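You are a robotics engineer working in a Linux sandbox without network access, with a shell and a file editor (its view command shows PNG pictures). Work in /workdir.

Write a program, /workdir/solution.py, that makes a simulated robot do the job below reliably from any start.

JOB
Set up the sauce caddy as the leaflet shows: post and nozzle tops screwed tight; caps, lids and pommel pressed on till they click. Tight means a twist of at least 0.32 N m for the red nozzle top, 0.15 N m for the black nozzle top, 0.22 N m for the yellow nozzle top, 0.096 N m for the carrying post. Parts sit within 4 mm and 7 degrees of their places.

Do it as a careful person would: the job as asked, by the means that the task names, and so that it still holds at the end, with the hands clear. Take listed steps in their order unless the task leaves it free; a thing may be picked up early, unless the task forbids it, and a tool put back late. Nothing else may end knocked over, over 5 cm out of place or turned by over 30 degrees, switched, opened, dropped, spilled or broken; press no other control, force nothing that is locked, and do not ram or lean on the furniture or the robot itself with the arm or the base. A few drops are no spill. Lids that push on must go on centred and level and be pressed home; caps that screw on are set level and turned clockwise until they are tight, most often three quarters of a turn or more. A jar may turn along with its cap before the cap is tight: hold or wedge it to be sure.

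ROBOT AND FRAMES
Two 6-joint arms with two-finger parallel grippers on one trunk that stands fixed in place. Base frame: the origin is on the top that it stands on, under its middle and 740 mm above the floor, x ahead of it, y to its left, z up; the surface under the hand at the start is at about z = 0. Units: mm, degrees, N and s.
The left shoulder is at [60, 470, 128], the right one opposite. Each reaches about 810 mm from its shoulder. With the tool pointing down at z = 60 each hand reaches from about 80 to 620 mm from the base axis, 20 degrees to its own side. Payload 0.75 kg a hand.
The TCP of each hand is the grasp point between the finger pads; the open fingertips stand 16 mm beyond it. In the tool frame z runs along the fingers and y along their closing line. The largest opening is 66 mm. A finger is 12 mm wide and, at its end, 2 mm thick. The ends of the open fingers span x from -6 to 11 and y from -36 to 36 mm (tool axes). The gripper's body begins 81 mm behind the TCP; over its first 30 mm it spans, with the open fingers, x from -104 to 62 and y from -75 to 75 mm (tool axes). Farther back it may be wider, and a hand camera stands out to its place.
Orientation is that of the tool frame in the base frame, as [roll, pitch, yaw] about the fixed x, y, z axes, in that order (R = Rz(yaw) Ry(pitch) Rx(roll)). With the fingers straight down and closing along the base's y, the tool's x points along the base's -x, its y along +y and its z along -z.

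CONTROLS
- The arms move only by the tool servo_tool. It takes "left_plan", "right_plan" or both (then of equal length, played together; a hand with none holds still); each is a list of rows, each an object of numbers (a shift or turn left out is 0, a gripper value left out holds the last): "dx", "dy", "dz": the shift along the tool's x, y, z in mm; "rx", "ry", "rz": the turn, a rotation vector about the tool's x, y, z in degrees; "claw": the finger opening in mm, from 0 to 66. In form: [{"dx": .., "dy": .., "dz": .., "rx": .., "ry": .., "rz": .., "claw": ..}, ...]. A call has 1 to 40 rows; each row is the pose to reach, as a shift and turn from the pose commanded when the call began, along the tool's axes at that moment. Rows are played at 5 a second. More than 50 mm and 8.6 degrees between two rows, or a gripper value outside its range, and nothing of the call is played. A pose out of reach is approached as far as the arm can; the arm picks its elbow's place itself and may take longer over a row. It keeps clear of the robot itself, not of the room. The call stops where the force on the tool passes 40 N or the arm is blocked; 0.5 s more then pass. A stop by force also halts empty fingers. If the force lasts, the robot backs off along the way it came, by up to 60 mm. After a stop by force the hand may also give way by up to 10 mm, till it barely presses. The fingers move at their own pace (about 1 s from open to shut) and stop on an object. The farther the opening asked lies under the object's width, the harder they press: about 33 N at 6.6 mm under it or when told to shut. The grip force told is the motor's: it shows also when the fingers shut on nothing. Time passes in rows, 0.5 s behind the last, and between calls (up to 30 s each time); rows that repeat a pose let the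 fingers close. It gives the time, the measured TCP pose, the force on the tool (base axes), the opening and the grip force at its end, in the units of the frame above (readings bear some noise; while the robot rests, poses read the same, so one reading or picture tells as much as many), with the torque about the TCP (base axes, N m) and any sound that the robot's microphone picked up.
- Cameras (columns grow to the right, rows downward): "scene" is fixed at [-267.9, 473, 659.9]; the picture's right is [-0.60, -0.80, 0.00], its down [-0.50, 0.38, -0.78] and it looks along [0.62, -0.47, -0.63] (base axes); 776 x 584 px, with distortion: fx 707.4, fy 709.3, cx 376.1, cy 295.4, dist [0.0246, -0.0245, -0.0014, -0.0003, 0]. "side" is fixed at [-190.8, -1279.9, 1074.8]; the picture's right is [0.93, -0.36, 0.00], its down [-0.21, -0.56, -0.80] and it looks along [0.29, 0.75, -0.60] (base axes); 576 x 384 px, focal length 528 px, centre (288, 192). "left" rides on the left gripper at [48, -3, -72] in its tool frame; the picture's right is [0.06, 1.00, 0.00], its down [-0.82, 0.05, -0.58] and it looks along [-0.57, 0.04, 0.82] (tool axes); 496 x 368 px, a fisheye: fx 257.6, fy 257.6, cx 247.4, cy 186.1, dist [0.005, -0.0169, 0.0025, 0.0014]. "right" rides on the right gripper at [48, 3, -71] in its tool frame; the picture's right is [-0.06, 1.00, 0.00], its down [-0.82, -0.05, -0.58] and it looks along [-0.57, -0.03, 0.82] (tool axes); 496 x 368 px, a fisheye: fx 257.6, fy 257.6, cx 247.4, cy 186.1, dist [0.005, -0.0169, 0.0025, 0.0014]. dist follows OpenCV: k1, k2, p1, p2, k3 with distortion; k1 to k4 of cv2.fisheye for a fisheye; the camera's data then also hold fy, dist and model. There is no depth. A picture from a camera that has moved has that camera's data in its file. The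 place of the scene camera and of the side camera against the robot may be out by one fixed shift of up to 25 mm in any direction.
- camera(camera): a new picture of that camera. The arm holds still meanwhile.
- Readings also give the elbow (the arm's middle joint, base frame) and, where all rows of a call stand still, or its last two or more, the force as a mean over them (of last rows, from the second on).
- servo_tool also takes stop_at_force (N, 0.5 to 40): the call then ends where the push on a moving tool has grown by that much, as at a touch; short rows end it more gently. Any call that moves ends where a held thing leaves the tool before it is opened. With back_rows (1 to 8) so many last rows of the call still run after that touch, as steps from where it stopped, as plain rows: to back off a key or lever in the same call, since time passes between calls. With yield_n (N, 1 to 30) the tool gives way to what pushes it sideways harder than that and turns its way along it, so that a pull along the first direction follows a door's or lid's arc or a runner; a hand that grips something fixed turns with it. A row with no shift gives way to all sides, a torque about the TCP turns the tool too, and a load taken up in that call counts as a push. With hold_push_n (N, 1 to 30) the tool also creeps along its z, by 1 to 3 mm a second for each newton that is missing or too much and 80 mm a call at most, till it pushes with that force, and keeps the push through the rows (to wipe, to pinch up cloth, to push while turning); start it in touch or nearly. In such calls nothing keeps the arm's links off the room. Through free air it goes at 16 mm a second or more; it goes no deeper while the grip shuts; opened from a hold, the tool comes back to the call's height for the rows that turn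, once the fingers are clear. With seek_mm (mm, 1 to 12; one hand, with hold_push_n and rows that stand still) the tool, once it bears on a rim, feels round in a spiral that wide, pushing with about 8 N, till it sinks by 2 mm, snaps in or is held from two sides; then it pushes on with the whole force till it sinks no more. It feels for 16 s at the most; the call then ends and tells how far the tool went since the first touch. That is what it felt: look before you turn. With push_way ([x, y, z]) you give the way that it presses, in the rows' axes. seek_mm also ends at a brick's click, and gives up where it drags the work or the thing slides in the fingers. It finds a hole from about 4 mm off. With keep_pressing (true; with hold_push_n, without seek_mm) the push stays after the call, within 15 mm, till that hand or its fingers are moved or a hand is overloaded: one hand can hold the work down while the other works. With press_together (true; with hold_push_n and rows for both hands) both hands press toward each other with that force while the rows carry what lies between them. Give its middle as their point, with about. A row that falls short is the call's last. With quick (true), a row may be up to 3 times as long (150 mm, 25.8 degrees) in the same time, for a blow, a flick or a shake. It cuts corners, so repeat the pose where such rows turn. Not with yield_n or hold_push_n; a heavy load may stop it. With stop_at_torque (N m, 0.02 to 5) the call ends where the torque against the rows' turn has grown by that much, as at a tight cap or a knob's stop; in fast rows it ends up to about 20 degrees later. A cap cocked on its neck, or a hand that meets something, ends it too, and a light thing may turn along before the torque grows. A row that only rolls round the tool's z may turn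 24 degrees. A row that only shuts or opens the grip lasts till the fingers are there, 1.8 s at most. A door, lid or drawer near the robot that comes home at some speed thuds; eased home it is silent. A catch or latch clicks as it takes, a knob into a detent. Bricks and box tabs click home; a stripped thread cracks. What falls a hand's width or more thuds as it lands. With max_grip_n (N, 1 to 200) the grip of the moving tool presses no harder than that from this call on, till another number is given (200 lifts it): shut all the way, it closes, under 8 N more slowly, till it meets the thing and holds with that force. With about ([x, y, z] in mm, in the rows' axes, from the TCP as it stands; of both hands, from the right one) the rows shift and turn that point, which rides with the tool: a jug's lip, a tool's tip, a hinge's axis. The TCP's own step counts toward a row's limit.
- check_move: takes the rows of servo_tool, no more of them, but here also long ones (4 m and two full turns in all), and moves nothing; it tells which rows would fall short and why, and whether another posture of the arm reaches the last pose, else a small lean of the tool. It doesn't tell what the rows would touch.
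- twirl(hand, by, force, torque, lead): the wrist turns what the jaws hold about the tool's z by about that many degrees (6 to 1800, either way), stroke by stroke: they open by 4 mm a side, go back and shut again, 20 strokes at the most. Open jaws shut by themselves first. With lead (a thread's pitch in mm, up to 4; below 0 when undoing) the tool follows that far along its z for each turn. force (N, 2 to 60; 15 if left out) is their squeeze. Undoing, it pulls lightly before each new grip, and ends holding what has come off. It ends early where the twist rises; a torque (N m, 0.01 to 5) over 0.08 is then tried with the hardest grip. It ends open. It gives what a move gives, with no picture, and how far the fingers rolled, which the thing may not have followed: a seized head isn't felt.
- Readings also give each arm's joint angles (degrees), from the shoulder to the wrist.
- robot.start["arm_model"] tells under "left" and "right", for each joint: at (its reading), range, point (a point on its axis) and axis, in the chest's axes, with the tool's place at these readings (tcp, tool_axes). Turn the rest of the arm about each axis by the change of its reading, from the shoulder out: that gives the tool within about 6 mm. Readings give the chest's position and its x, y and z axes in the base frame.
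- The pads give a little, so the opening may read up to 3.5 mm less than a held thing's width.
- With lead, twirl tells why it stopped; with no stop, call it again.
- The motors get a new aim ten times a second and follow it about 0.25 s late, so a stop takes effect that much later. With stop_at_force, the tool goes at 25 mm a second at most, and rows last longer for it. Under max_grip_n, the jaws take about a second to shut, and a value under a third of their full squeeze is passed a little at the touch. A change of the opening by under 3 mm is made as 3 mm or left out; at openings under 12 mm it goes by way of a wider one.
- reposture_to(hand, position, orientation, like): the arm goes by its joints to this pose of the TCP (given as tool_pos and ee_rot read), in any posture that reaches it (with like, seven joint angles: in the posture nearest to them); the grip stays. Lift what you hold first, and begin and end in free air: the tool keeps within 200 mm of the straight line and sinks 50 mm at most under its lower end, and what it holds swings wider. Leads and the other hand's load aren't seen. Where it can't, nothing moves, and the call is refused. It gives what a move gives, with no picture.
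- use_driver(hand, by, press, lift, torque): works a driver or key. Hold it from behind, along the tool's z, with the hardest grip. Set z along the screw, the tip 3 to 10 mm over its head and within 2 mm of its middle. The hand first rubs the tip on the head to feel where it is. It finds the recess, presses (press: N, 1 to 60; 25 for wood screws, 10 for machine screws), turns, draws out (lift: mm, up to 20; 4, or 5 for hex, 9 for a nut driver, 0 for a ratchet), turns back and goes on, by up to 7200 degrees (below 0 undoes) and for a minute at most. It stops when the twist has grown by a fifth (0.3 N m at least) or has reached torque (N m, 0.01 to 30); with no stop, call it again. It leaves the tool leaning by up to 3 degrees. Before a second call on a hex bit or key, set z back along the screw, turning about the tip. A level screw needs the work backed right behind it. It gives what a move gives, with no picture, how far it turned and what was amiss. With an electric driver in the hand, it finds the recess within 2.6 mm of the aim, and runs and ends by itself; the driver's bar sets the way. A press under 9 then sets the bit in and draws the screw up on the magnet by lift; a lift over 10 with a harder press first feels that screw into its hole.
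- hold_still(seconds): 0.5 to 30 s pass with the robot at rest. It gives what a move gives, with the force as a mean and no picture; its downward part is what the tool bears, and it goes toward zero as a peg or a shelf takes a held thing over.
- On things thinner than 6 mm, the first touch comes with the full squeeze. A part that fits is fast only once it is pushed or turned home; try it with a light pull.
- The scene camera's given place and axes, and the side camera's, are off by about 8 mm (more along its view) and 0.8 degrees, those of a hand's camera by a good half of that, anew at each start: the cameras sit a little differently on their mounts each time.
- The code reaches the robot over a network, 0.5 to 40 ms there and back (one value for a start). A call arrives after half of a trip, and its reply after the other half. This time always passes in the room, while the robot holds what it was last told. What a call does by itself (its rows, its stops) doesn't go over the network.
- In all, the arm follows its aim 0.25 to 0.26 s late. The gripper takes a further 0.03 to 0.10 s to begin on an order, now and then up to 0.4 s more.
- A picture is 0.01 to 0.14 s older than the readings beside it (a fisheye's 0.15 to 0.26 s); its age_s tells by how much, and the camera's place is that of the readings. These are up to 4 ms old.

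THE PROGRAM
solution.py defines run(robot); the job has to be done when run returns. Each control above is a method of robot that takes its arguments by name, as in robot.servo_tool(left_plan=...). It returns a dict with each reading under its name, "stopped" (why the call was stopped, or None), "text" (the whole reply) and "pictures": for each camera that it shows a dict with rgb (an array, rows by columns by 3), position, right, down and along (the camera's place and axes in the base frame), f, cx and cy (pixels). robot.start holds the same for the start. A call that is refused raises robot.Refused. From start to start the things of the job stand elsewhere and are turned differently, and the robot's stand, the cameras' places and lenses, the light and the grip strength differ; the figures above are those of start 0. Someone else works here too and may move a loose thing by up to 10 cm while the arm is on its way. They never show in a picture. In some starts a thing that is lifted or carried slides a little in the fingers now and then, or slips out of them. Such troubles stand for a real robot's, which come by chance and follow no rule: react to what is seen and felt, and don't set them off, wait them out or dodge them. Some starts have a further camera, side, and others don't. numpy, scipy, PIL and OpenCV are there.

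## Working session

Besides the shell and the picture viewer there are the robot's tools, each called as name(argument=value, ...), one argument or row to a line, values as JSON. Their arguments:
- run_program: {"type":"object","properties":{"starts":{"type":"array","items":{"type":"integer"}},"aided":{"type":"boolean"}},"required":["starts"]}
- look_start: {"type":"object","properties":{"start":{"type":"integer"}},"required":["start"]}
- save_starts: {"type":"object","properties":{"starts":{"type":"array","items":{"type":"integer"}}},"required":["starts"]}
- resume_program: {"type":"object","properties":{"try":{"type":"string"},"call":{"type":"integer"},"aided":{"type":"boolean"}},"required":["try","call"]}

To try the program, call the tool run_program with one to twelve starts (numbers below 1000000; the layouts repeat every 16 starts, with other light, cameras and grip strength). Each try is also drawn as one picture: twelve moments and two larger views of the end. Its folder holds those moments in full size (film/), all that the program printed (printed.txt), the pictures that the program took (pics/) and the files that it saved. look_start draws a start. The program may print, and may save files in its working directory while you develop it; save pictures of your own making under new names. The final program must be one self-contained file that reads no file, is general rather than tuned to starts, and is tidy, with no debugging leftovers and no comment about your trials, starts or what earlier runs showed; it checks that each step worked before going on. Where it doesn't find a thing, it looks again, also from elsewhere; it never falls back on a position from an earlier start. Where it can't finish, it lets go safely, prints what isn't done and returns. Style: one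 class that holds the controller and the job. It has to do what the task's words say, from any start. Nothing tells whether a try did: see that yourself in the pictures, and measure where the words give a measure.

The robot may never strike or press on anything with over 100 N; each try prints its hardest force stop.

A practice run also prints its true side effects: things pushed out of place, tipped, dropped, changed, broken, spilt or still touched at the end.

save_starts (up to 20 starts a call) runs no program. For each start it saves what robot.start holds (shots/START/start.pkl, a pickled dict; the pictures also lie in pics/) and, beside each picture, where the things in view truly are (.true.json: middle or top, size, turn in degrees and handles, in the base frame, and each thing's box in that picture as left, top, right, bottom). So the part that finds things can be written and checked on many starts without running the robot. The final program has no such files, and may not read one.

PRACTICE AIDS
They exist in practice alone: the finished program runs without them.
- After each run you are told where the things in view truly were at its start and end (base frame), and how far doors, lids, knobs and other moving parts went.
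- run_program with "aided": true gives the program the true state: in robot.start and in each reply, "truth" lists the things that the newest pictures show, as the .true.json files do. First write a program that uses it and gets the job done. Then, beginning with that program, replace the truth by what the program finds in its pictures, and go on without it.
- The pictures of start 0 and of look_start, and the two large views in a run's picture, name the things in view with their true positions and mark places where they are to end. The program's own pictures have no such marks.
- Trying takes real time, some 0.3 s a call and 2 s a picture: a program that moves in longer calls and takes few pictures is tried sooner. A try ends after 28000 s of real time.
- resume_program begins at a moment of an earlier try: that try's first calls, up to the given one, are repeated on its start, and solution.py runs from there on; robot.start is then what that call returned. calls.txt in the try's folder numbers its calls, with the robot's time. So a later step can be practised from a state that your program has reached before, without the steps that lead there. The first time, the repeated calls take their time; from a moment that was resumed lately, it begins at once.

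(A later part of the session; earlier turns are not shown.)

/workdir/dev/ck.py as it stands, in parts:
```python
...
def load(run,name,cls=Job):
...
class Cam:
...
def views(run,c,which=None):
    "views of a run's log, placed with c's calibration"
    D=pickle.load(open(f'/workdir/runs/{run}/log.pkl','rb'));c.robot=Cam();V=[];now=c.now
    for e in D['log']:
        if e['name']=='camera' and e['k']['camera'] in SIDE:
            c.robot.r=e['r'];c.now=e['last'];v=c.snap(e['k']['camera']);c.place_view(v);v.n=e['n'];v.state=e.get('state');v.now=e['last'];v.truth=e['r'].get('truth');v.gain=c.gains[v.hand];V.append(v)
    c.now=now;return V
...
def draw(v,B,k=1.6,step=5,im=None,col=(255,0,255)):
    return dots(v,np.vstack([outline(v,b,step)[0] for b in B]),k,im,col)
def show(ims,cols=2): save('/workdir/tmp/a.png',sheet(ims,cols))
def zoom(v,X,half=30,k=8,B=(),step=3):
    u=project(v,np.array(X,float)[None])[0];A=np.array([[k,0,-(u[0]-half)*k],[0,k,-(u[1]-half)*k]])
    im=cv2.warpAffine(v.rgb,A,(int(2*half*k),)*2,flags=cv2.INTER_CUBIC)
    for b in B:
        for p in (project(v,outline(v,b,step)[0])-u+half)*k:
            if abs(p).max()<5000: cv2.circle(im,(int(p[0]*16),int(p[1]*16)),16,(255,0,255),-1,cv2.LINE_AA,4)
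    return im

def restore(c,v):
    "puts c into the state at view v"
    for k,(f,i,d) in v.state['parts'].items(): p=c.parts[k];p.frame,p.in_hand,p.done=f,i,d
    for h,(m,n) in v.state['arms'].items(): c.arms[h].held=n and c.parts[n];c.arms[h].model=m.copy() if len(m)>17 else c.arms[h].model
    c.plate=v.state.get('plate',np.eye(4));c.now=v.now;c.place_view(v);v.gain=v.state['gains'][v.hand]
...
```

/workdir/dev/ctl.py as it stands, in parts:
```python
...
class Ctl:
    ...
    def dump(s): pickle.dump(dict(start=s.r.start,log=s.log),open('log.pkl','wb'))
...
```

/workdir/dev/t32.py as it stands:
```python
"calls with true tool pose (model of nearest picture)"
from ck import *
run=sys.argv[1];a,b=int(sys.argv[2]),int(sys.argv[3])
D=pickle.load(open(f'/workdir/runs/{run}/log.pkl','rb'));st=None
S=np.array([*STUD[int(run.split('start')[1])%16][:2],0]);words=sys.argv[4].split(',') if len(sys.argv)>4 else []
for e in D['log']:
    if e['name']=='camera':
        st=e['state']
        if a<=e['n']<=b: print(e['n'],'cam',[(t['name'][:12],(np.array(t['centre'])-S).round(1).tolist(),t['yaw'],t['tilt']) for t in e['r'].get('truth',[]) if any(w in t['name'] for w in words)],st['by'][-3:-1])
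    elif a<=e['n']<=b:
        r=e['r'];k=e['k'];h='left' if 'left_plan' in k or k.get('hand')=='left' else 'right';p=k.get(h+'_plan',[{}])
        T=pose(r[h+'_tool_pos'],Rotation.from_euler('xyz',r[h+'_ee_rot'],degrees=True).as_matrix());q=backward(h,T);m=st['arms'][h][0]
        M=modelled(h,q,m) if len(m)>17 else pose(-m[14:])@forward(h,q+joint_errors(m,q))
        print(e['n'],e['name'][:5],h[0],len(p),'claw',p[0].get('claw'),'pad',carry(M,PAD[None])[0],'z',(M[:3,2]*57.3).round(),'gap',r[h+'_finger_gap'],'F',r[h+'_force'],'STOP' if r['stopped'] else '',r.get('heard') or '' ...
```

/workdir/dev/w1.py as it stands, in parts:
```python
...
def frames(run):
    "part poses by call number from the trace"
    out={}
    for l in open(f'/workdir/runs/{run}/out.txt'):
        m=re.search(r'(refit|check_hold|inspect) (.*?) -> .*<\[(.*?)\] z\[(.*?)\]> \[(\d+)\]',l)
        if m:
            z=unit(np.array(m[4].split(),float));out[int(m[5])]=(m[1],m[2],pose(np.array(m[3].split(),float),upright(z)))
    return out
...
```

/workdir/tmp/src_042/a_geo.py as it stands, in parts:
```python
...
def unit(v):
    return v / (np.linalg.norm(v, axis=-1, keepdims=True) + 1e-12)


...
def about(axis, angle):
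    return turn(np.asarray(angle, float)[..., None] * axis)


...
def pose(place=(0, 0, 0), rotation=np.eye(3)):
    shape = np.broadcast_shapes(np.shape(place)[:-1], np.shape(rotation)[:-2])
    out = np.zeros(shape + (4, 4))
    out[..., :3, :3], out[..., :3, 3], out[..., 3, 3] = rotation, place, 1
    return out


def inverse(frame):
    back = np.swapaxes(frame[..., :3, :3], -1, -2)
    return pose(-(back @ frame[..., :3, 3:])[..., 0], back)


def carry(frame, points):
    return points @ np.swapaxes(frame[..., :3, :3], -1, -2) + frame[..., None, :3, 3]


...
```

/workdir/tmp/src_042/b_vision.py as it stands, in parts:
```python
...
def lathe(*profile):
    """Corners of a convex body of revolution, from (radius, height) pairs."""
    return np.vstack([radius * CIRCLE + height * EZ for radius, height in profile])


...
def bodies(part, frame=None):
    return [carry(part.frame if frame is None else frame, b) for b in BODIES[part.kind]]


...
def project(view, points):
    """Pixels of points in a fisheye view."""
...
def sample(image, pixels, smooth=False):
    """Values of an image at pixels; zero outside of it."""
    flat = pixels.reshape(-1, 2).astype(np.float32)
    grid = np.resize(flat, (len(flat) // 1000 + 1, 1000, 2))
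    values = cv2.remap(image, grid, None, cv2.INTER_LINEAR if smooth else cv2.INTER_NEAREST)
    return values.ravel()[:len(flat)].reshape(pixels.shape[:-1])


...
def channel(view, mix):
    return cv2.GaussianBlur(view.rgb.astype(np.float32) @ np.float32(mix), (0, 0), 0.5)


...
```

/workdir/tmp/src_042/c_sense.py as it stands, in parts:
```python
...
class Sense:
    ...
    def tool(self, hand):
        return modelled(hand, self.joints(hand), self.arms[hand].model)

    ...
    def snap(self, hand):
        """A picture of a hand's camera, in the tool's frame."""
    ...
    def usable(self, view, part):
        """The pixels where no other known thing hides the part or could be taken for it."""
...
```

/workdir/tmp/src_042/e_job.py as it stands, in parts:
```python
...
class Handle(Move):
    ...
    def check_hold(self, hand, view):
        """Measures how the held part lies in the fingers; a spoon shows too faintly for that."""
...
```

View /workdir/tmp/a.png

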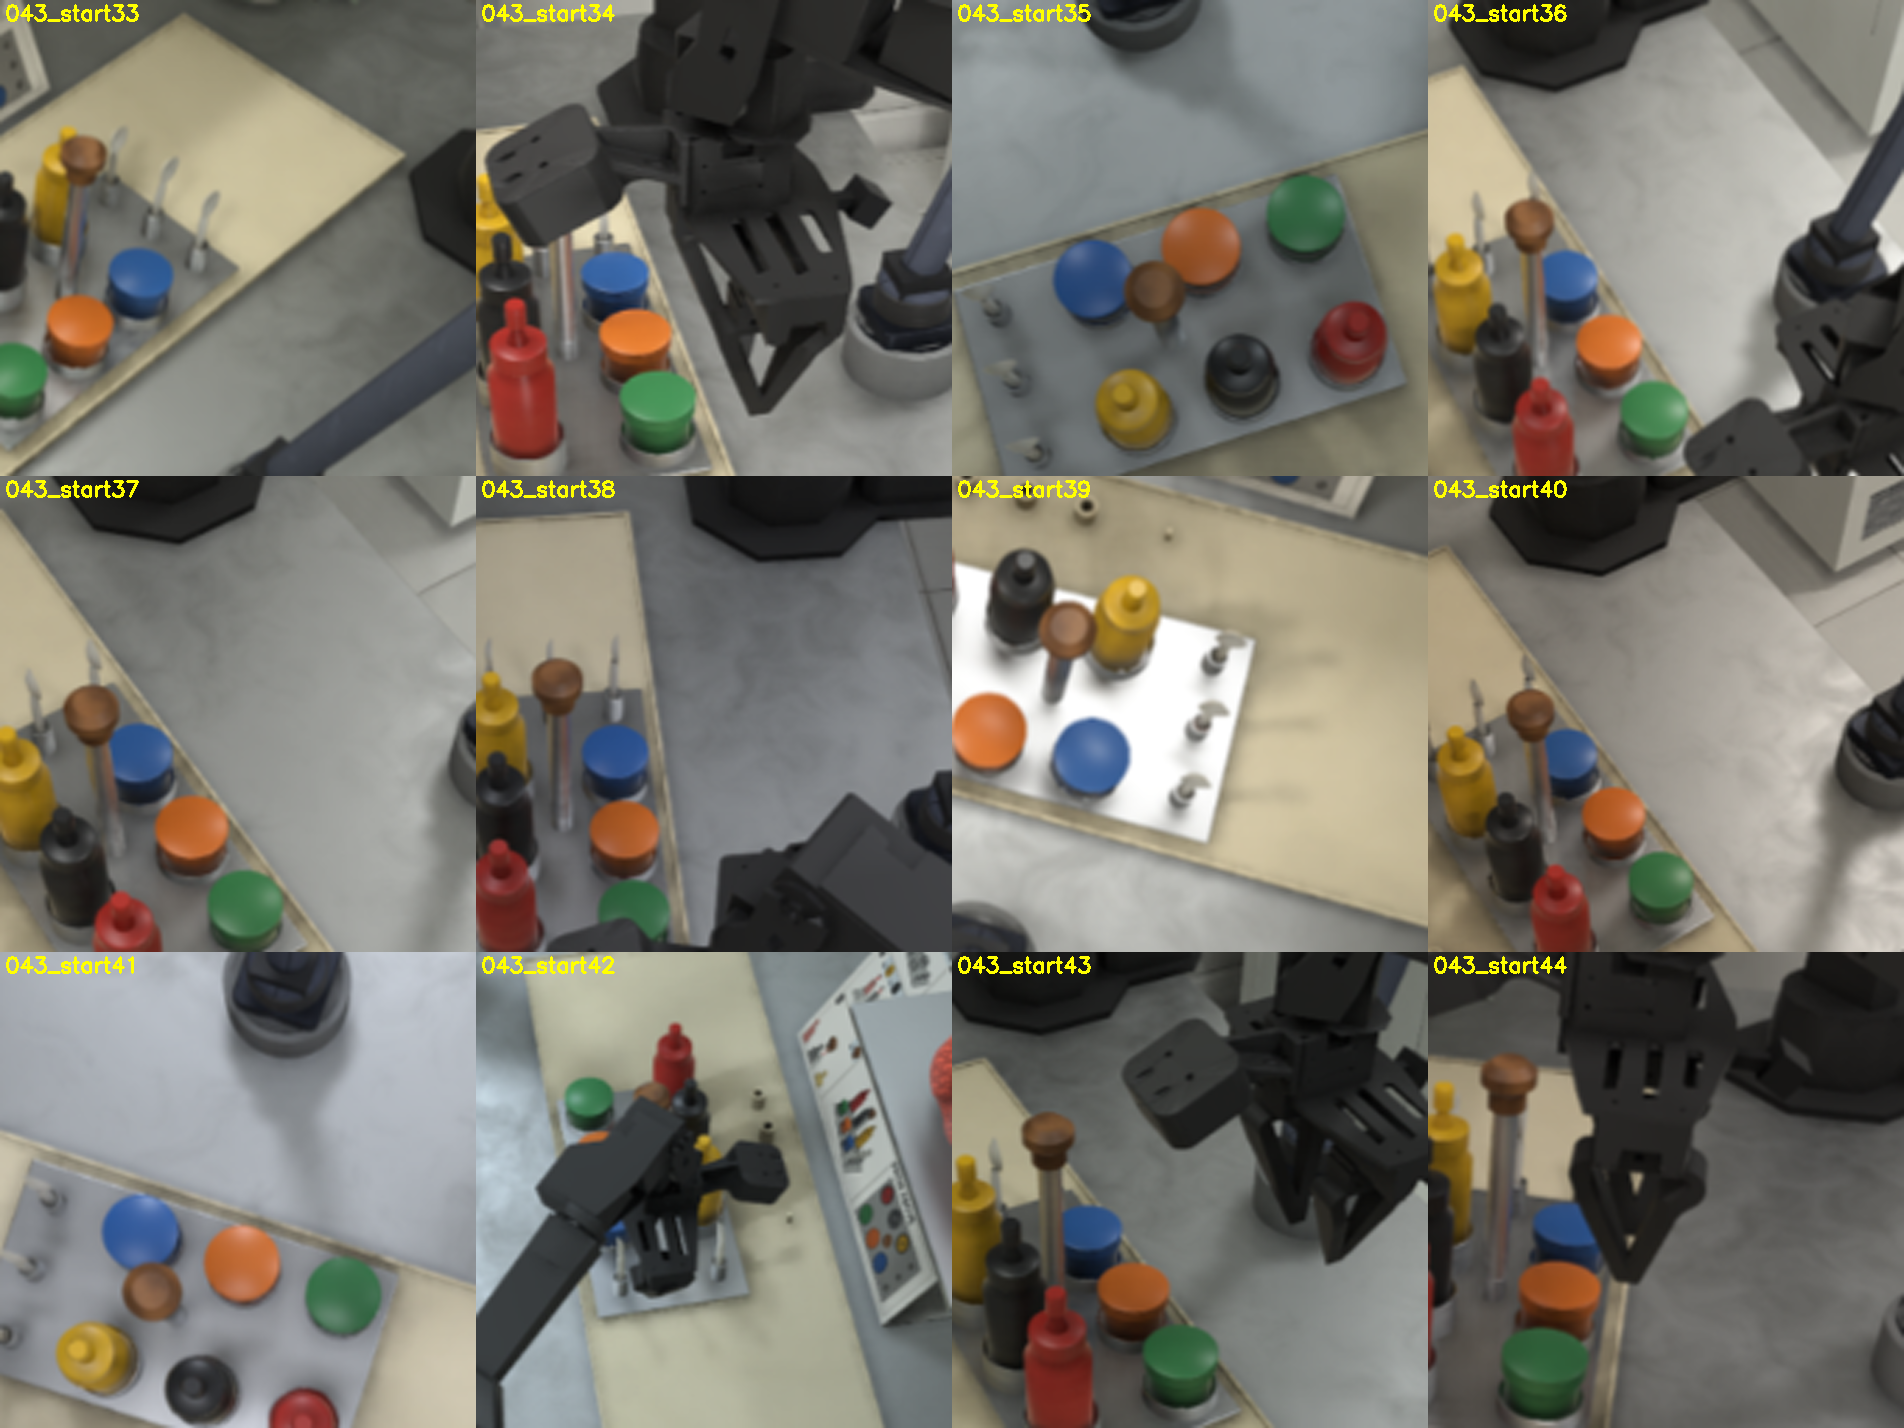

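```bash
cd /workdir/dev; export OMP_NUM_THREADS=1 OPENBLAS_NUM_THREADS=1; python t32.py 043_start34 144 182 zzz | cut -c1-130; cat > t70.py <<'EOF'
from ck import *
run=sys.argv[1];c=load(run,'end');V=views(run,c);ims=[]
for n in map(int,sys.argv[2:]):
    v=[v for v in V if v.n==n][0];restore(c,v);p=c.parts['post']
    B=bodies(p,v.tool@p.in_hand)+[lathe((3,14),(3,27))]
    ims.append(zoom(v,[0,0,35],36,6));ims.append(zoom(v,[0,0,35],36,6,B,4))
show(ims,4)
EOF
python t70.py 043_start34 145 159 181 271 296 393
```

```text
144 servo r 9 claw None pad [  2.    2.6 149.4] z [  0.  -0. -57.] gap 16.5 F [4.7, 6.1, 2.3]  
145 cam [] ['size_up', 'look']
146 servo r 1 claw None pad [  0.2   0.  139.1] z [ -2.  -3. -57.] gap 16.5 F [-7.1, -12.9, -5.6]  
147 servo r 1 claw None pad [  1.2   1.6 139.4] z [ -1.  -2. -57.] gap 16.5 F [7.9, 12.7, 1.0]  
148 servo r 1 claw None pad [  0.9   0.7 139.1] z [ -1.  -2. -57.] gap 16.5 F [9.8, 17.2, 1.5]  
149 servo r 1 claw None pad [  0.3   1.  140.8] z [ -1.  -2. -57.] gap 16.5 F [10.0, 16.4, 1.4]  
150 servo r 3 claw None pad [  0.6   1.4 135.8] z [ -1.  -2. -57.] gap 16.5 F [5.8, 11.0, 12.3]  
151 servo r 2 claw None pad [ -0.9  -0.5 145.9] z [ -2.  -3. -57.] gap 16.5 F [-2.0, -5.8, -1.7]  
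152 servo r 2 claw None pad [  0.4   1.8 149.4] z [ -2.  -2. -57.] gap 16.5 F [-7.4, -13.6, -6.5]  
153 cam [] ['size_up', 'look']
154 servo r 1 claw None pad [  0.9   1.9 139.1] z [ -1.  -2. -57.] gap 16.5 F [8.9, 17.3, 1.0]  
155 servo r 1 claw None pad [  0.9   0.6 140.2] z [ -1.  -2. -57.] gap 16.5 F [9.4, 16.8, 0.4]  
156 servo r 3 claw None pad [  1.2   1.2 135.7] z [ -1.  -1. -57.] gap 16.5 F [5.6, 9.8, 13.0]  
157 servo r 2 claw None pad [ -0.   -2.7 143.3] z [ -1.  -2. -57.] gap 16.5 F [-3.7, -7.9, -6.3]  
158 servo r 2 claw None pad [  0.2   0.8 151.4] z [ -1.  -2. -57.] gap 16.5 F [-6.8, -12.8, -5.6]  
159 cam [] ['size_up', 'look']
160 servo r 1 claw None pad [ -0.8   1.2 138.4] z [ -1.  -1. -57.] gap 16.5 F [9.6, 16.1, 0.9]  
161 servo r 1 claw None pad [ -1.7   0.2 139.8] z [ -1.  -1. -57.] gap 16.5 F [0.8, 2.1, -7.7]  
162 servo r 1 claw None pad [ -2.4   3.2 142.1] z [ -1.  -1. -57.] gap 16.5 F [-7.5, -13.2, -4.4]  
163 servo r 1 claw None pad [ -3.    2.4 138.9] z [ -1.  -1. -57.] gap 16.5 F [8.8, 16.9, 1.0]  
164 servo r 1 claw None pad [ -1.3  -0.1 139.9] z [ -1.  -1. -57.] gap 16.5 F [5.3, 10.4, -2.0]  
165 servo r 1 claw None pad [ -2.5   0.9 139.9] z [ -1.  -1. -57.] gap 16.5 F [-5.5, -10.1, -3.6]  
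166 servo r 3 claw None pad [ -0.9   3.4 136. ] z [ -1.  -1. -57.] gap 16.5 F [1.9, 4.0, 8.3]  
167 servo r 2 claw None pad [ -1.9   0.9 147.7] z [ -1.  -1. -57.] gap 16.5 F [1.5, 1.3, -6.5]  
168 servo r 2 claw None pad [  0.5   0.5 150.1] z [ -1.  -1. -57.] gap 16.5 F [-8.1, -12.9, -5.6]  
169 cam [] ['size_up', 'look']
170 servo r 1 claw None pad [  4.5   5.6 140. ] z [ -1.  -1. -57.] gap 16.5 F [0.3, 0.7, 2.8]  
171 servo r 1 claw None pad [ -0.2   3.9 137.8] z [ -1.  -2. -57.] gap 16.5 F [8.7, 15.3, -0.6]  
172 servo r 1 claw None pad [  1.5   3.5 139.5] z [ -1.  -1. -57.] gap 16.5 F [3.5, 6.2, -5.6]  
173 servo r 3 claw None pad [  3.4   5.4 136.2] z [ -1.  -1. -57.] gap 16.5 F [0.7, 0.4, 2.3]  
174 servo r 2 claw None pad [  2.6   4.5 148.4] z [ -1.  -1. -57.] gap 16.5 F [1.7, 1.6, -7.1]  
175 servo r 2 claw None pad [  1.    1.3 148.9] z [ -1.  -1. -57.] gap 16.5 F [9.7, 17.7, 2.3]  
176 cam [] ['size_up', 'look']
177 servo r 1 claw None pad [  2.1  -0.  139.3] z [ -0.  -0. -57.] gap 16.5 F [9.4, 16.5, 0.9]  
178 servo r 3 claw None pad [  2.4  -0.9 136.1] z [  0.   0. -57.] gap 16.5 F [7.7, 13.3, 4.8]  
179 servo r 2 claw None pad [  1.9  -1.  148.3] z [ -0.   0. -57.] gap 16.5 F [-7.5, -11.6, -6.0]  
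180 servo r 2 claw None pad [  1.5   0.9 149.3] z [ -0.  -0. -57.] gap 16.5 F [-6.9, -12.8, -5.5]  
181 cam [] ['size_up', 'look']
182 servo r 1 claw None pad [  4.3   3.2 139.2] z [ -0.  -0. -57.] gap 16.5 F [-1.0, -1.6, 1.4]  
```

View /workdir/tmp/a.png

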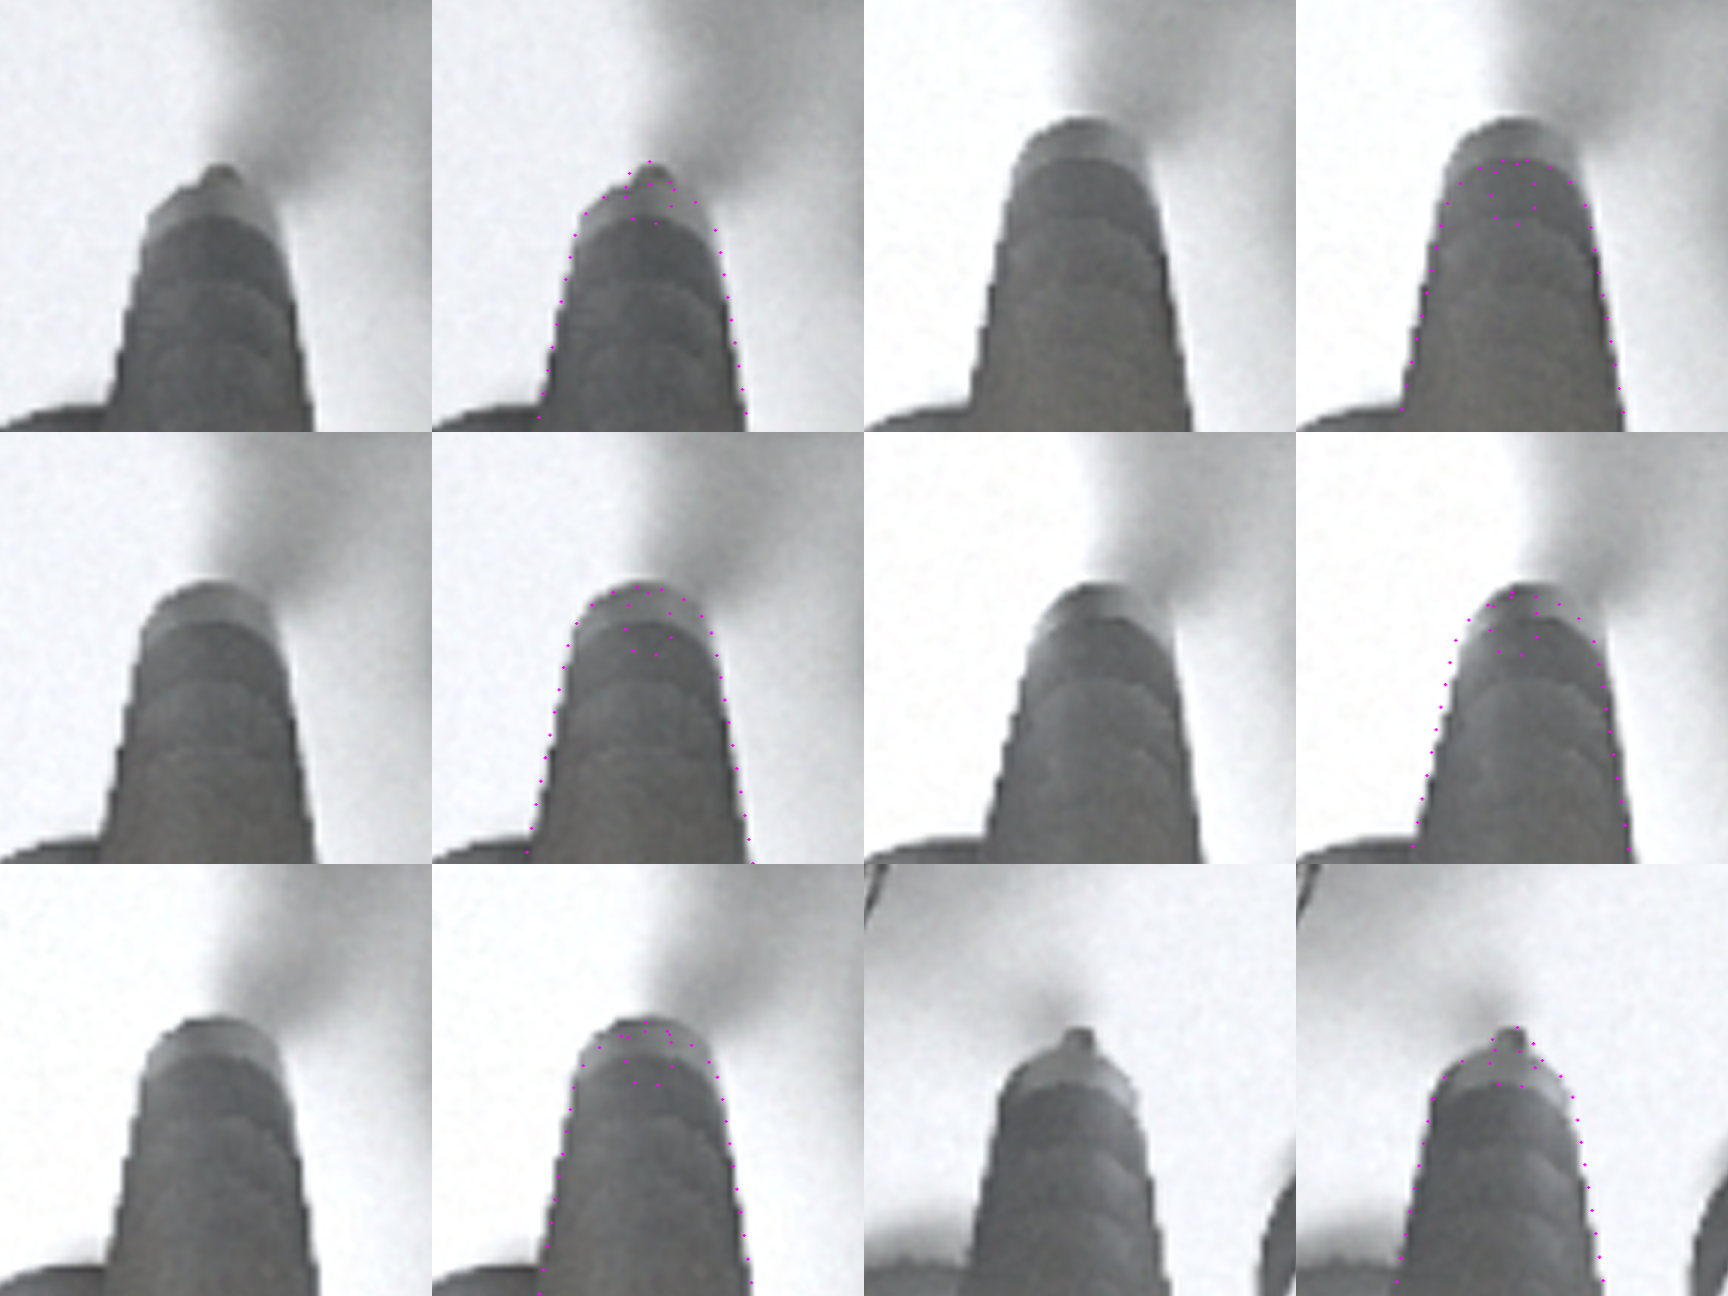

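```bash
cd /workdir/dev; export OMP_NUM_THREADS=1 OPENBLAS_NUM_THREADS=1; cat > t71.py <<'EOF'
"collect views with the post in hand"
from ck import *
import re
out=[]
for run in sys.argv[2:]:
    c=load(run,'end');D=pickle.load(open(f'/workdir/runs/{run}/log.pkl','rb'));c.robot=Cam()
    for e in D['log']:
        if e['name']=='camera' and e['state'] and e['state']['parts']['post'][1] is not None:
            c.robot.r=e['r'];c.now=e['last'];v=c.snap(e['k']['camera']);v.n=e['n'];v.state=e['state'];v.now=e['last'];v.run=run;v.by=e['state']['by']
            restore(c,v);v.prior=c.parts['post'].in_hand;v.usable=c.usable(v,c.parts['post']);out.append(v)
pickle.dump(out,open(sys.argv[1],'wb'));print(len(out))
EOF
python t71.py /workdir/tmp/post1.pkl $(ls ../runs | grep -E '^04[23]') & python t71.py /workdir/tmp/post2.pkl $(ls ../runs | grep -E '^03[89]'); wait
cat > t72.py <<'EOF'
from ck import *
V=pickle.load(open('/workdir/tmp/post1.pkl','rb'));seen=set();ims=[]
for v in V:
    if v.run in seen: continue
    seen.add(v.run);B=[carry(v.tool@v.prior,b) for b in BODIES['post']]
    im=draw(v,B,2.2,9)[130:,370:720];cv2.putText(im,v.run[4:],(5,20),0,.7,(0,255,255),2);ims.append(im)
show(ims[:10],5)
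EOF
python t72.py
```

```text
55
18
```

View /workdir/tmp/a.png

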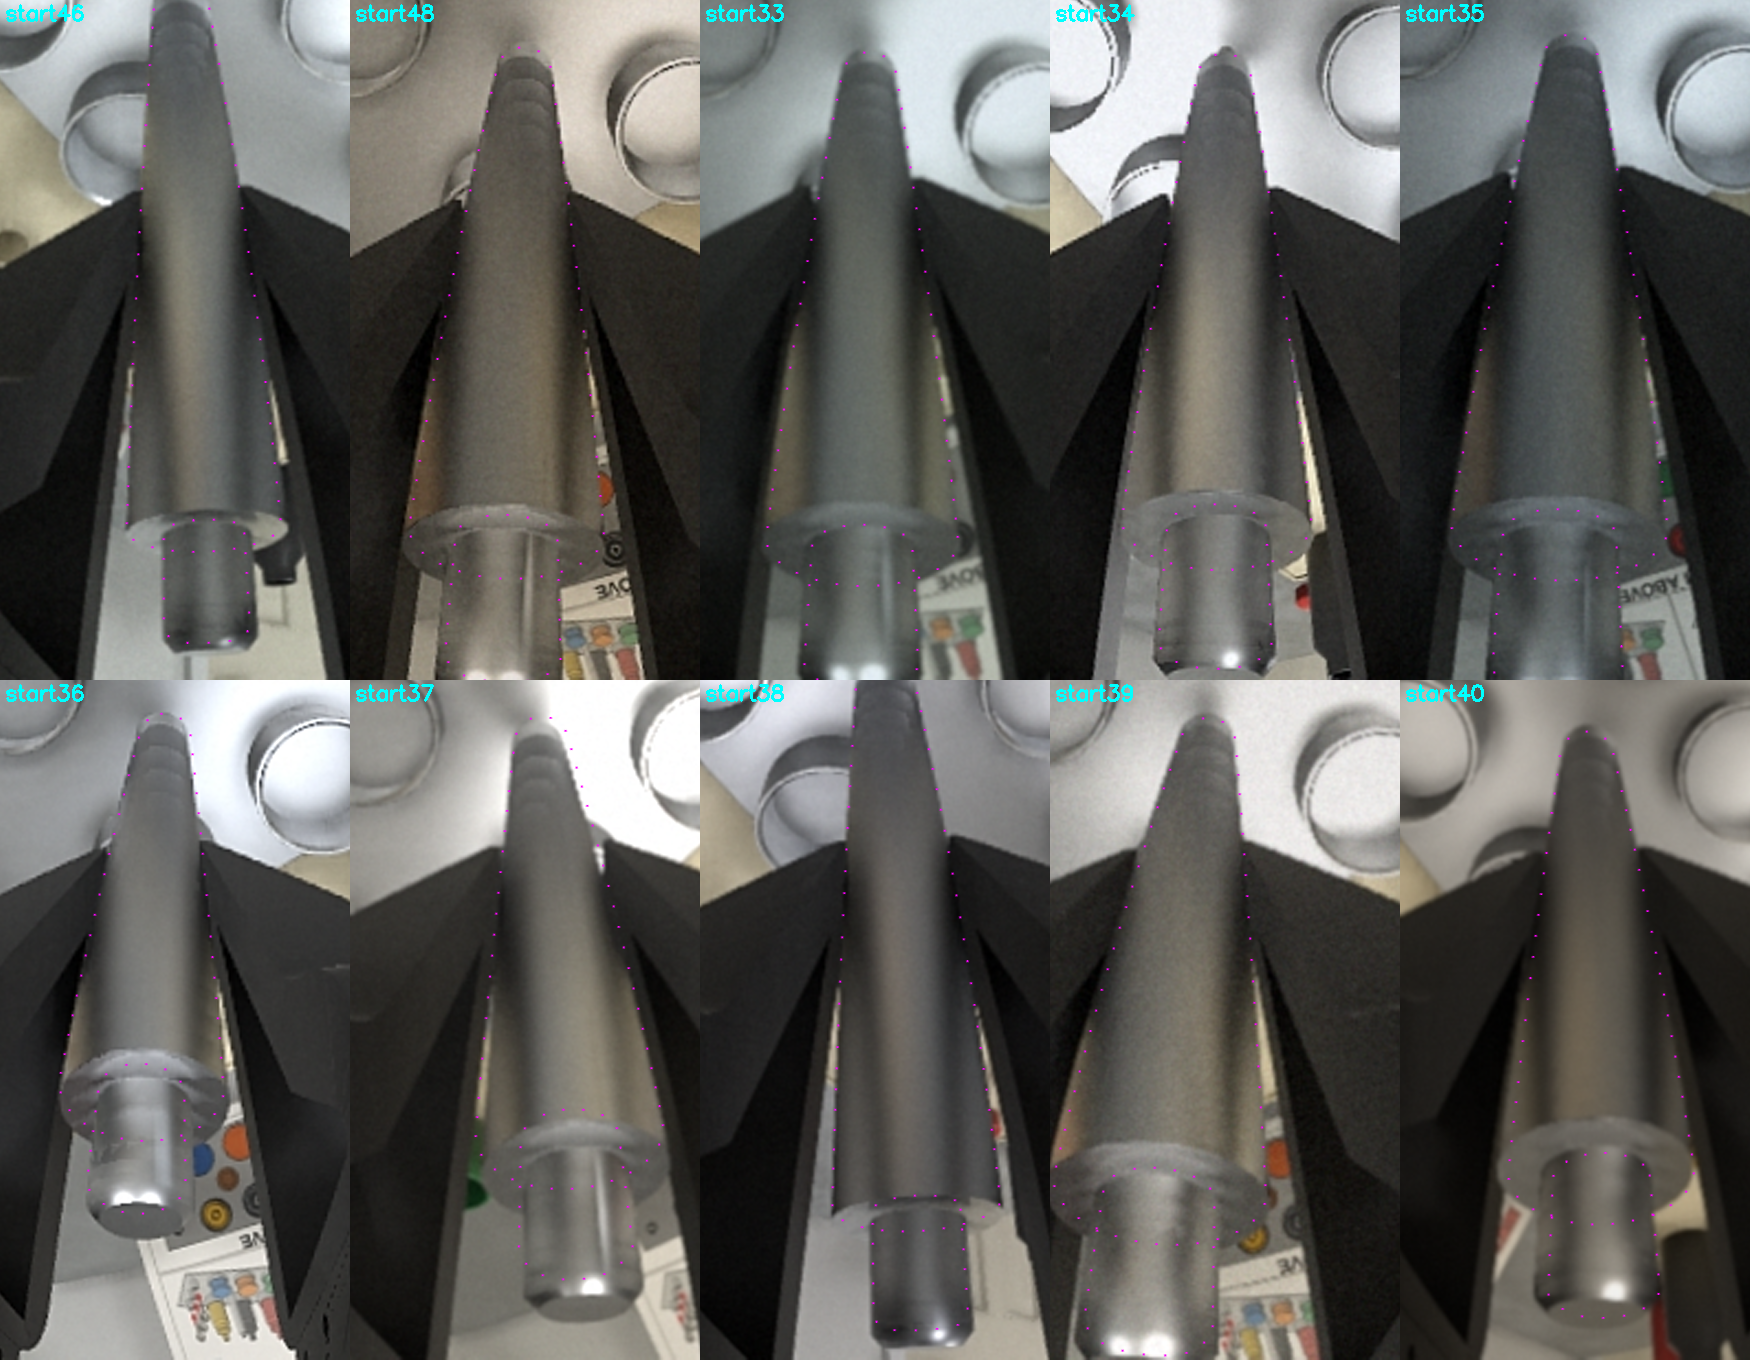

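```bash
cd /workdir/dev; export OMP_NUM_THREADS=1 OPENBLAS_NUM_THREADS=1; cat > t73.py <<'EOF'
from ck import *
np.set_printoptions(linewidth=250)
V=pickle.load(open('/workdir/tmp/post1.pkl','rb'))+pickle.load(open('/workdir/tmp/post2.pkl','rb'));seen=set()
Z=np.arange(-24,41,2.)
print(' '*18,Z.astype(int))
for v in V:
    if v.run in seen and 'sink' not in v.by: continue
    seen.add(v.run);F=v.tool@v.prior
    toward=unit((inverse(F)@v.camera)[:3,3]*[1,1,0]);ring=about(EZ,np.arange(-30,31,10.))@toward*9
    P=carry(F,(ring[None]+Z[:,None,None]*EZ).reshape(-1,3))
    b=sample(channel(v,np.ones(3)/3),project(v,P),True).reshape(len(Z),-1).mean(1)
    print(v.run,'S' if 'sink' in v.by else ' ',' '.join('%3d'%x for x in b))
EOF
python t73.py
```

```text
                   [-24 -22 -20 -18 -16 -14 -12 -10  -8  -6  -4  -2   0   2   4   6   8  10  12  14  16  18  20  22  24  26  28  30  32  34  36  38  40]
042_start46   154 153 152 151 150 149 147 145 143 137 130 127 126 126 126 125 123 122 120 112 101  93  91  91  90  89  88  88  91  96  97  95  94
042_start46 S 141 137 134 131 129 127 124 119 113 110 109 109 110 111 113 113 112 108 103  99  98  97  96  96  94  94  96  97  97  95  95  95  95
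042_start48   130 130 129 128 128 128 128 130 132 133 134 134 134 134 133 133 132 128 119 106  94  91  90  89  87  85  83  82  81  79  78  80  87
042_start48 S 126 125 124 123 122 121 120 119 118 118 120 126 131 133 134 134 134 134 135 134 131 124 114 107 104 102 101  99  99  97  95  93  91
043_start33   145 146 146 146 146 146 145 143 141 138 135 132 130 129 128 127 125 122 116 108 101  95  92  90  89  89  88  87  85  84  85  87  90
043_start33 S 137 136 135 134 134 134 136 137 140 143 145 146 146 146 145 144 142 139 134 127 121 116 113 111 110 108 106 104 102 100  99 100 103
043_start34   200 199 199 198 196 190 180 171 162 153 144 136 128 121 120 120 120 120 120 118 112 104  97  93  91  91  92  92  92  91  91  90  89
043_start34 S 214 213 211 209 208 207 205 204 203 200 196 189 181 173 166 164 164 164 165 165 164 156 146 137 132 129 128 126 124 122 120 118 115
043_start35   121 121 121 121 122 122 123 123 122 120 118 114 111 108 106 104 103 102 101  98  94  87  79  75  73  72  71  70  70  69  69  68  67
043_start35 S 136 136 135 134 133 132 130 129 128 127 127 127 127 127 128 128 129 128 124 117 111 107 106 105 103 101 100  98  97  95  94  93  95
043_start36   165 165 165 164 164 164 164 164 164 164 164 161 158 155 152 151 150 150 149 149 145 138 130 121 116 112 111 110 109 109 108 106 105
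043_start36 S 146 145 144 143 142 141 141 140 139 140 141 143 145 147 147 148 149 150 151 150 147 142 135 130 126 124 122 121 120 118 117 115 113
043_start37   198 198 197 196 195 195 194 193 193 192 192 192 192 192 193 194 194 194 191 188 184 181 178 174 169 160 149 137 127 121 117 115 113
043_start37 S 153 151 150 149 148 147 146 146 145 145 145 145 146 147 148 149 149 149 149 148 147 144 140 134 126 121 117 114 112 111 109 108 106
043_start38   153 152 151 150 150 150 149 145 137 125 110 103 101 102 103 104 105 106 106 102  93  85  82  82  81  80  80  80  80  83  86  87  86
043_start38 S 150 145 141 137 133 129 125 119 110 104 102 102 102 103 105 105 106 105 103 100  98  97  97  96  95  95  94  94  95  96  95  94  94
043_start39   160 160 160 160 158 157 154 149 143 137 132 130 128 127 127 126 124 121 116 112 107 104 101 100 100  99  99  98  97  95  93  93  95
043_start39 S 172 171 170 169 168 166 164 161 158 154 149 146 144 143 144 145 145 144 142 138 133 129 126 123 122 121 119 118 116 114 112 109 108
043_start40   122 121 120 118 114 110 105 100  95  91  88  87  85  84  82  80  77  74  71  70  69  69  69  69  69  69  68  68  68  68  69  72  74
043_start40 S 103 101  99  97  94  92  90  89  89  89  88  88  88  86  84  82  78  76  74  72  71  71  70  70  69  69  68  68  69  70  72  73  74
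043_start41   202 203 203 204 204 203 196 181 159 137 123 117 117 118 119 120 120 119 114 106 100  98  98  98  97  97  97  99 102 103 101 100  99
043_start41 S 204 200 197 193 189 184 181 176 170 160 148 138 134 134 135 137 138 140 140 138 132 125 121 119 118 116 114 113 114 116 117 116 115
043_start42   164 163 162 161 160 159 158 158 157 156 155 155 158 163 170 178 183 186 185 184 183 180 174 163 147 133 126 123 121 119 118 116 114
043_start42 S 146 144 142 140 139 137 136 135 134 133 134 139 145 153 160 163 164 165 165 165 164 160 153 141 133 129 127 125 123 120 119 117 115
043_start43   139 138 138 137 137 133 124 109  94  84  79  79  80  80  81  81  80  76  71  68  68  68  68  68  68  68  70  72  74  74  73  72  71
043_start43 S 164 160 155 151 146 142 137 130 120 109 102 101 102 103 105 106 106 106 104  99  93  90  89  88  87  87  86  85  86  88  87  87  86
043_start44   138 138 137 135 129 121 112 104  99  98  98  99 100 100  98  94  87  79  75  73  73  72  72  71  72  75  77  78  78  77  76  74  74
043_start44 S 144 142 139 136 132 128 124 120 118 115 112 107 102  98  96  97  98  99 101 102 101  98  94  91  89  88  87  86  86  86  87  87  86
038_start16   176 175 175 174 174 175 175 175 174 173 170 167 162 157 152 148 145 142 140 138 135 131 126 121 116 112 109 108 106 105 104 103 102
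038_start22   175 159 152 148 149 154 153 150 144 139 127 115 108 106 107 109 110 111 111 110 102  92  88  88  87  86  85  84  85  89  91  89  87
038_start25   135 134 133 132 132 131 127 113  96  86  85  86  86  87  87  88  88  86  80  74  71  71  72  71  71  70  70  72  75  77  77  76  74
038_start28   171 169 167 166 164 162 160 158 154 148 136 123 113 106 104 103 103 104 105 107 108 108 103  95  88  86  85  84  84  83  82  85  89
039_start17   158 158 157 156 154 151 147 142 137 132 128 127 127 127 128 127 124 117 108 101  97  95  95  95  95  95  95  94  93  93  92  91  91
039_start18   142 142 142 141 138 135 131 130 131 133 137 137 135 129 125 118 112 106 104 103 103 104 104 102  94  86  80  79  79  79  79  78  77
039_start19   119 117 116 116 116 116 116 116 116 117 118 119 121 122 123 124 124 124 123 121 117 113 107 101  96  91  89  87  85  83  81  79  77
039_start20   109 108 107 106 105 104 103 102 102 101 101 103 107 112 118 123 127 128 127 127 125 124 118 110  99  93  88  86  85  83  82  80  79
039_start21   157 156 154 153 151 150 149 149 150 152 154 156 157 157 157 156 153 147 139 127 116 108 104 102 101  99  98  97  95  94  93  95 101
039_start24   136 135 135 135 135 135 134 132 130 128 126 125 125 124 124 124 121 116 106  94  87  85  85  85  85  84  84  83  81  79  78  79  85
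039_start26   170 170 168 167 164 159 153 146 139 134 129 126 124 122 121 119 116 112 108 102  99  96  95  94  94  93  92  92  91  91  90  90  90
039_start27   178 178 176 175 173 171 166 155 143 134 130 131 132 132 132 131 131 128 123 115 107 103 102 101 101 101 101 104 107 109 110 109 107
039_start29   114 113 113 112 111 110 110 111 114 119 125 131 135 138 138 138 137 135 130 122 111 100  92  87  85  83  82  80  79  77  77  76  78
039_start30   129 128 128 128 127 126 124 119 110  99  88  81  78  76  76  77  77  77  76  74  71  70  69  69  70  70  71  72  74  75  75  75  74
039_start31   147 147 146 145 145 144 143 141 139 135 131 129 126 125 123 122 120 117 113 108 102  96  92  89  88  87  85  83  82  81  79  78  78
039_start32   152 152 152 152 152 153 153 152 151 149 147 145 143 140 139 136 132 125 117 108 101  97  95  94  93  91  90  88  87  86  85  86  90
```

```bash
cd /workdir/dev; export OMP_NUM_THREADS=1 OPENBLAS_NUM_THREADS=1; cat > t74.py <<'EOF'
from ck import *
def collar_scores(view, frames,L=21):
    toward = unit((inverse(frames[0]) @ view.camera)[:3, 3] * [1, 1, 0])
    arc = RADIUS['post'] * about(EZ, np.arange(-40, 41, 10.0)) @ toward
    light = channel(view, np.ones(3) / 3)
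    beyond, low, high, shaft = (sample(light, project(view, carry(frames, arc + z * EZ)), True).mean(1) for z in (-4, 4, L-4, L+4))
    return (high - shaft) / (abs(high - shaft) + 10) + 0.6 * abs(beyond - low) / (abs(beyond - low) + 10)
V=pickle.load(open('/workdir/tmp/post1.pkl','rb'))+pickle.load(open('/workdir/tmp/post2.pkl','rb'))
c=load('043_start33','end');p=c.parts['post'];c.usable=lambda v,p:v.usable
for v in V:
    c.arms[v.hand].held=p;p.in_hand=v.prior;s=c.check_hold(v.hand,v);old=p.in_hand
    tilts=np.arange(-6,6.01,.2);pads=v.tool@pose(PAD);F=pads@pose(rotation=about(EY,tilts))@pose(-PAD)@old
    sc=collar_scores(v,F);k=(sc-0.03*abs(tilts)).argmax();new=inverse(v.tool)@F[k]
    far=abs(tilts-tilts[k])>2
    print(v.run,v.n,'S' if 'sink' in v.by else ' ','prior x %.1f fit %.1f (%.2f) collar %.1f'%(v.prior[0,3],old[0,3],s,new[0,3]),'score %.2f next %.2f'%(sc[k],sc[far].max()),*(['foot along x: fit %.1f collar %.1f  y %.1f'%(*[v.tool[:3,0]@((v.tool@g)[:3,3]*[1,1,0]) for g in (old,new)],v.tool[:3,1]@((v.tool@new)[:3,3]*[1,1,0]))] if 'sink' in v.by else []))
EOF
python t74.py
```

```text
042_start46 91   prior x 23.5 fit 25.9 (0.60) collar 25.9 score 1.15 next 0.93
042_start46 98   prior x 26.0 fit 26.1 (0.65) collar 26.8 score 1.13 next 0.91
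042_start46 105 S prior x 26.1 fit 28.0 (0.72) collar 29.8 score 0.90 next 0.84 foot along x: fit -0.4 collar 1.4  y 0.4
042_start48 112   prior x 1.3 fit 2.9 (0.70) collar 3.2 score 0.92 next 0.72
042_start48 122 S prior x 2.9 fit 3.2 (0.69) collar 3.2 score 1.07 next 0.79 foot along x: fit 0.0 collar 0.0  y -0.5
043_start33 133   prior x -0.9 fit 0.2 (0.69) collar 0.6 score 1.04 next 0.74
043_start33 138 S prior x 0.2 fit -2.5 (0.69) collar 2.2 score 0.89 next 0.78 foot along x: fit -3.9 collar 0.8  y -0.2
043_start34 145   prior x 0.4 fit -3.0 (0.68) collar 1.1 score 1.18 next 0.98
043_start34 153   prior x -3.0 fit -2.2 (0.69) collar 1.8 score 1.19 next 0.98
043_start34 159   prior x -2.2 fit -1.3 (0.67) collar 2.8 score 1.19 next 0.93
043_start34 169   prior x -1.3 fit -0.3 (0.64) collar 2.6 score 1.20 next 0.98
043_start34 176   prior x -0.4 fit 2.3 (0.63) collar 2.6 score 1.20 next 0.97
043_start34 181   prior x 2.2 fit 2.2 (0.68) collar 2.9 score 1.20 next 1.06
043_start34 186   prior x 2.2 fit 3.4 (0.74) collar 3.7 score 1.24 next 1.04
043_start34 196   prior x 3.4 fit 4.9 (0.78) collar 5.3 score 1.23 next 1.02
043_start34 206   prior x 4.9 fit 4.4 (0.78) collar 5.1 score 1.20 next 1.09
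043_start34 215   prior x 4.4 fit 6.4 (0.74) collar 6.7 score 1.26 next 0.99
043_start34 222   prior x 6.4 fit 6.6 (0.82) collar 7.3 score 1.24 next 1.11
043_start34 228   prior x 6.6 fit 10.0 (0.80) collar 10.3 score 1.24 next 1.10
043_start34 271   prior x 1.1 fit 2.4 (0.59) collar 3.1 score 1.20 next 1.07
043_start34 282   prior x 4.2 fit 5.1 (0.60) collar 5.8 score 1.21 next 1.11
043_start34 289   prior x 5.1 fit 6.7 (0.62) collar 7.9 score 1.22 next 1.10
043_start34 296   prior x 6.8 fit 8.5 (0.61) collar 9.3 score 1.23 next 1.10
043_start34 305   prior x 8.5 fit 7.3 (0.65) collar 12.5 score 1.26 next 1.09
043_start34 315   prior x 7.3 fit 7.9 (0.69) collar 12.0 score 1.25 next 1.00
043_start34 325   prior x 8.0 fit 12.0 (0.68) collar 12.7 score 1.23 next 1.00
043_start34 335   prior x 12.0 fit 12.0 (0.65) collar 12.8 score 1.25 next 1.05
043_start34 341   prior x 12.1 fit 12.7 (0.68) collar 13.5 score 1.24 next 1.08
043_start34 351   prior x 12.7 fit 16.2 (0.75) collar 16.5 score 1.22 next 1.12
043_start34 356   prior x 16.2 fit 19.2 (0.79) collar 19.6 score 1.24 next 1.08
043_start34 366   prior x 19.2 fit 18.8 (0.80) collar 19.6 score 1.25 next 1.13
043_start34 393   prior x 0.6 fit -1.8 (0.62) collar 1.2 score 1.19 next 0.94
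043_start34 400 S prior x 0.7 fit 0.8 (0.56) collar 0.8 score 1.21 next 1.01 foot along x: fit -0.1 collar -0.1  y -0.1
043_start35 121   prior x 1.2 fit -1.9 (0.69) collar 1.8 score 1.04 next 0.69
043_start35 128 S prior x 2.2 fit -0.4 (0.79) collar 4.0 score 0.85 next 0.66 foot along x: fit -3.4 collar 0.9  y -0.5
043_start36 131   prior x 3.2 fit 3.6 (0.55) collar 3.6 score 0.99 next 0.68
043_start36 139 S prior x 3.6 fit 4.0 (0.57) collar 4.0 score 1.01 next 0.71 foot along x: fit -0.1 collar -0.1  y 0.1
043_start37 83   prior x 0.4 fit -1.6 (0.54) collar -2.0 score 1.03 next 0.78
043_start37 93 S prior x -1.6 fit -2.4 (0.54) collar -1.7 score 0.71 next 0.71 foot along x: fit -1.2 collar -0.5  y -0.9
043_start38 117   prior x 21.8 fit 23.6 (0.64) collar 23.6 score 1.21 next 1.05
043_start38 127   prior x 23.6 fit 23.5 (0.63) collar 23.5 score 1.13 next 0.99
043_start38 132 S prior x 23.5 fit 25.6 (0.55) collar 26.0 score 0.86 next 0.94 foot along x: fit 0.7 collar 1.0  y -0.1
043_start39 64   prior x 0.8 fit 2.6 (0.62) collar 2.6 score 1.07 next 0.83
043_start39 71 S prior x 2.3 fit 3.9 (0.61) collar 3.9 score 0.99 next 0.89 foot along x: fit 0.9 collar 0.9  y -0.2
043_start40 104   prior x -0.6 fit 2.0 (0.49) collar 2.3 score 0.93 next 0.74
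043_start40 111 S prior x 2.0 fit 3.5 (0.49) collar 5.4 score 0.82 next 0.80 foot along x: fit -1.1 collar 0.7  y -0.4
043_start41 108   prior x 21.9 fit 23.9 (0.70) collar 24.6 score 1.24 next 1.08
043_start41 116   prior x 23.9 fit 23.7 (0.64) collar 24.1 score 1.23 next 1.11
043_start41 122 S prior x 23.7 fit 24.4 (0.81) collar 25.1 score 1.14 next 1.06 foot along x: fit 0.5 collar 1.2  y 0.4
043_start42 145   prior x 1.5 fit 0.8 (0.73) collar 0.8 score 1.23 next 0.82
043_start42 151 S prior x 0.8 fit 0.5 (0.64) collar 0.5 score 1.19 next 0.82 foot along x: fit -0.1 collar -0.1  y -0.2
043_start43 104   prior x 18.0 fit 20.3 (0.69) collar 21.4 score 1.08 next 1.11
043_start43 114 S prior x 20.3 fit 22.1 (0.69) collar 22.8 score 1.07 next 1.09 foot along x: fit 0.6 collar 1.3  y 0.6
043_start44 106   prior x 24.0 fit 26.8 (0.60) collar 28.0 score 1.16 next 0.93
043_start44 111 S prior x 26.8 fit 27.2 (0.66) collar 27.2 score 0.87 next 0.93 foot along x: fit 0.2 collar 0.2  y 0.3
038_start16 105   prior x 1.5 fit 0.9 (0.56) collar 1.2 score 1.09 next 0.91
038_start22 118   prior x 23.2 fit 24.0 (0.57) collar 24.0 score 1.23 next 1.18
038_start25 127   prior x 25.5 fit 27.9 (0.65) collar 27.9 score 1.16 next 1.08
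038_start28 123   prior x 24.9 fit 24.3 (0.70) collar 25.1 score 1.19 next 1.12
039_start17 125   prior x 2.8 fit 4.3 (0.62) collar 4.7 score 1.13 next 0.96
039_start18 130   prior x 0.5 fit -0.6 (0.57) collar -0.6 score 1.11 next 0.97
039_start19 140   prior x 0.2 fit -3.6 (0.51) collar 0.2 score 0.93 next 0.75
039_start20 144   prior x 0.3 fit -0.4 (0.55) collar -0.4 score 1.21 next 0.80
039_start21 80   prior x -0.2 fit 0.2 (0.60) collar 1.4 score 0.94 next 0.76
039_start24 173   prior x 1.3 fit 3.5 (0.59) collar 3.5 score 1.05 next 0.78
039_start26 136   prior x 1.2 fit 1.9 (0.47) collar 1.9 score 1.13 next 0.93
039_start27 83   prior x 22.0 fit 18.2 (0.66) collar 24.8 score 1.23 next 0.37
039_start27 107   prior x 18.2 fit 28.6 (0.69) collar 29.6 score 1.21 next 0.88
039_start29 118   prior x 0.1 fit 0.9 (0.63) collar 1.3 score 1.17 next 0.78
039_start29 132   prior x 0.9 fit 0.9 (0.45) collar 1.7 score 0.98 next 0.87
039_start30 106   prior x 23.4 fit 20.2 (0.69) collar 25.7 score 0.99 next 0.75
039_start31 146   prior x 1.6 fit 1.6 (0.67) collar 1.6 score 1.10 next 0.81
039_start32 108   prior x 0.1 fit 1.1 (0.55) collar 1.1 score 1.09 next 0.79
```

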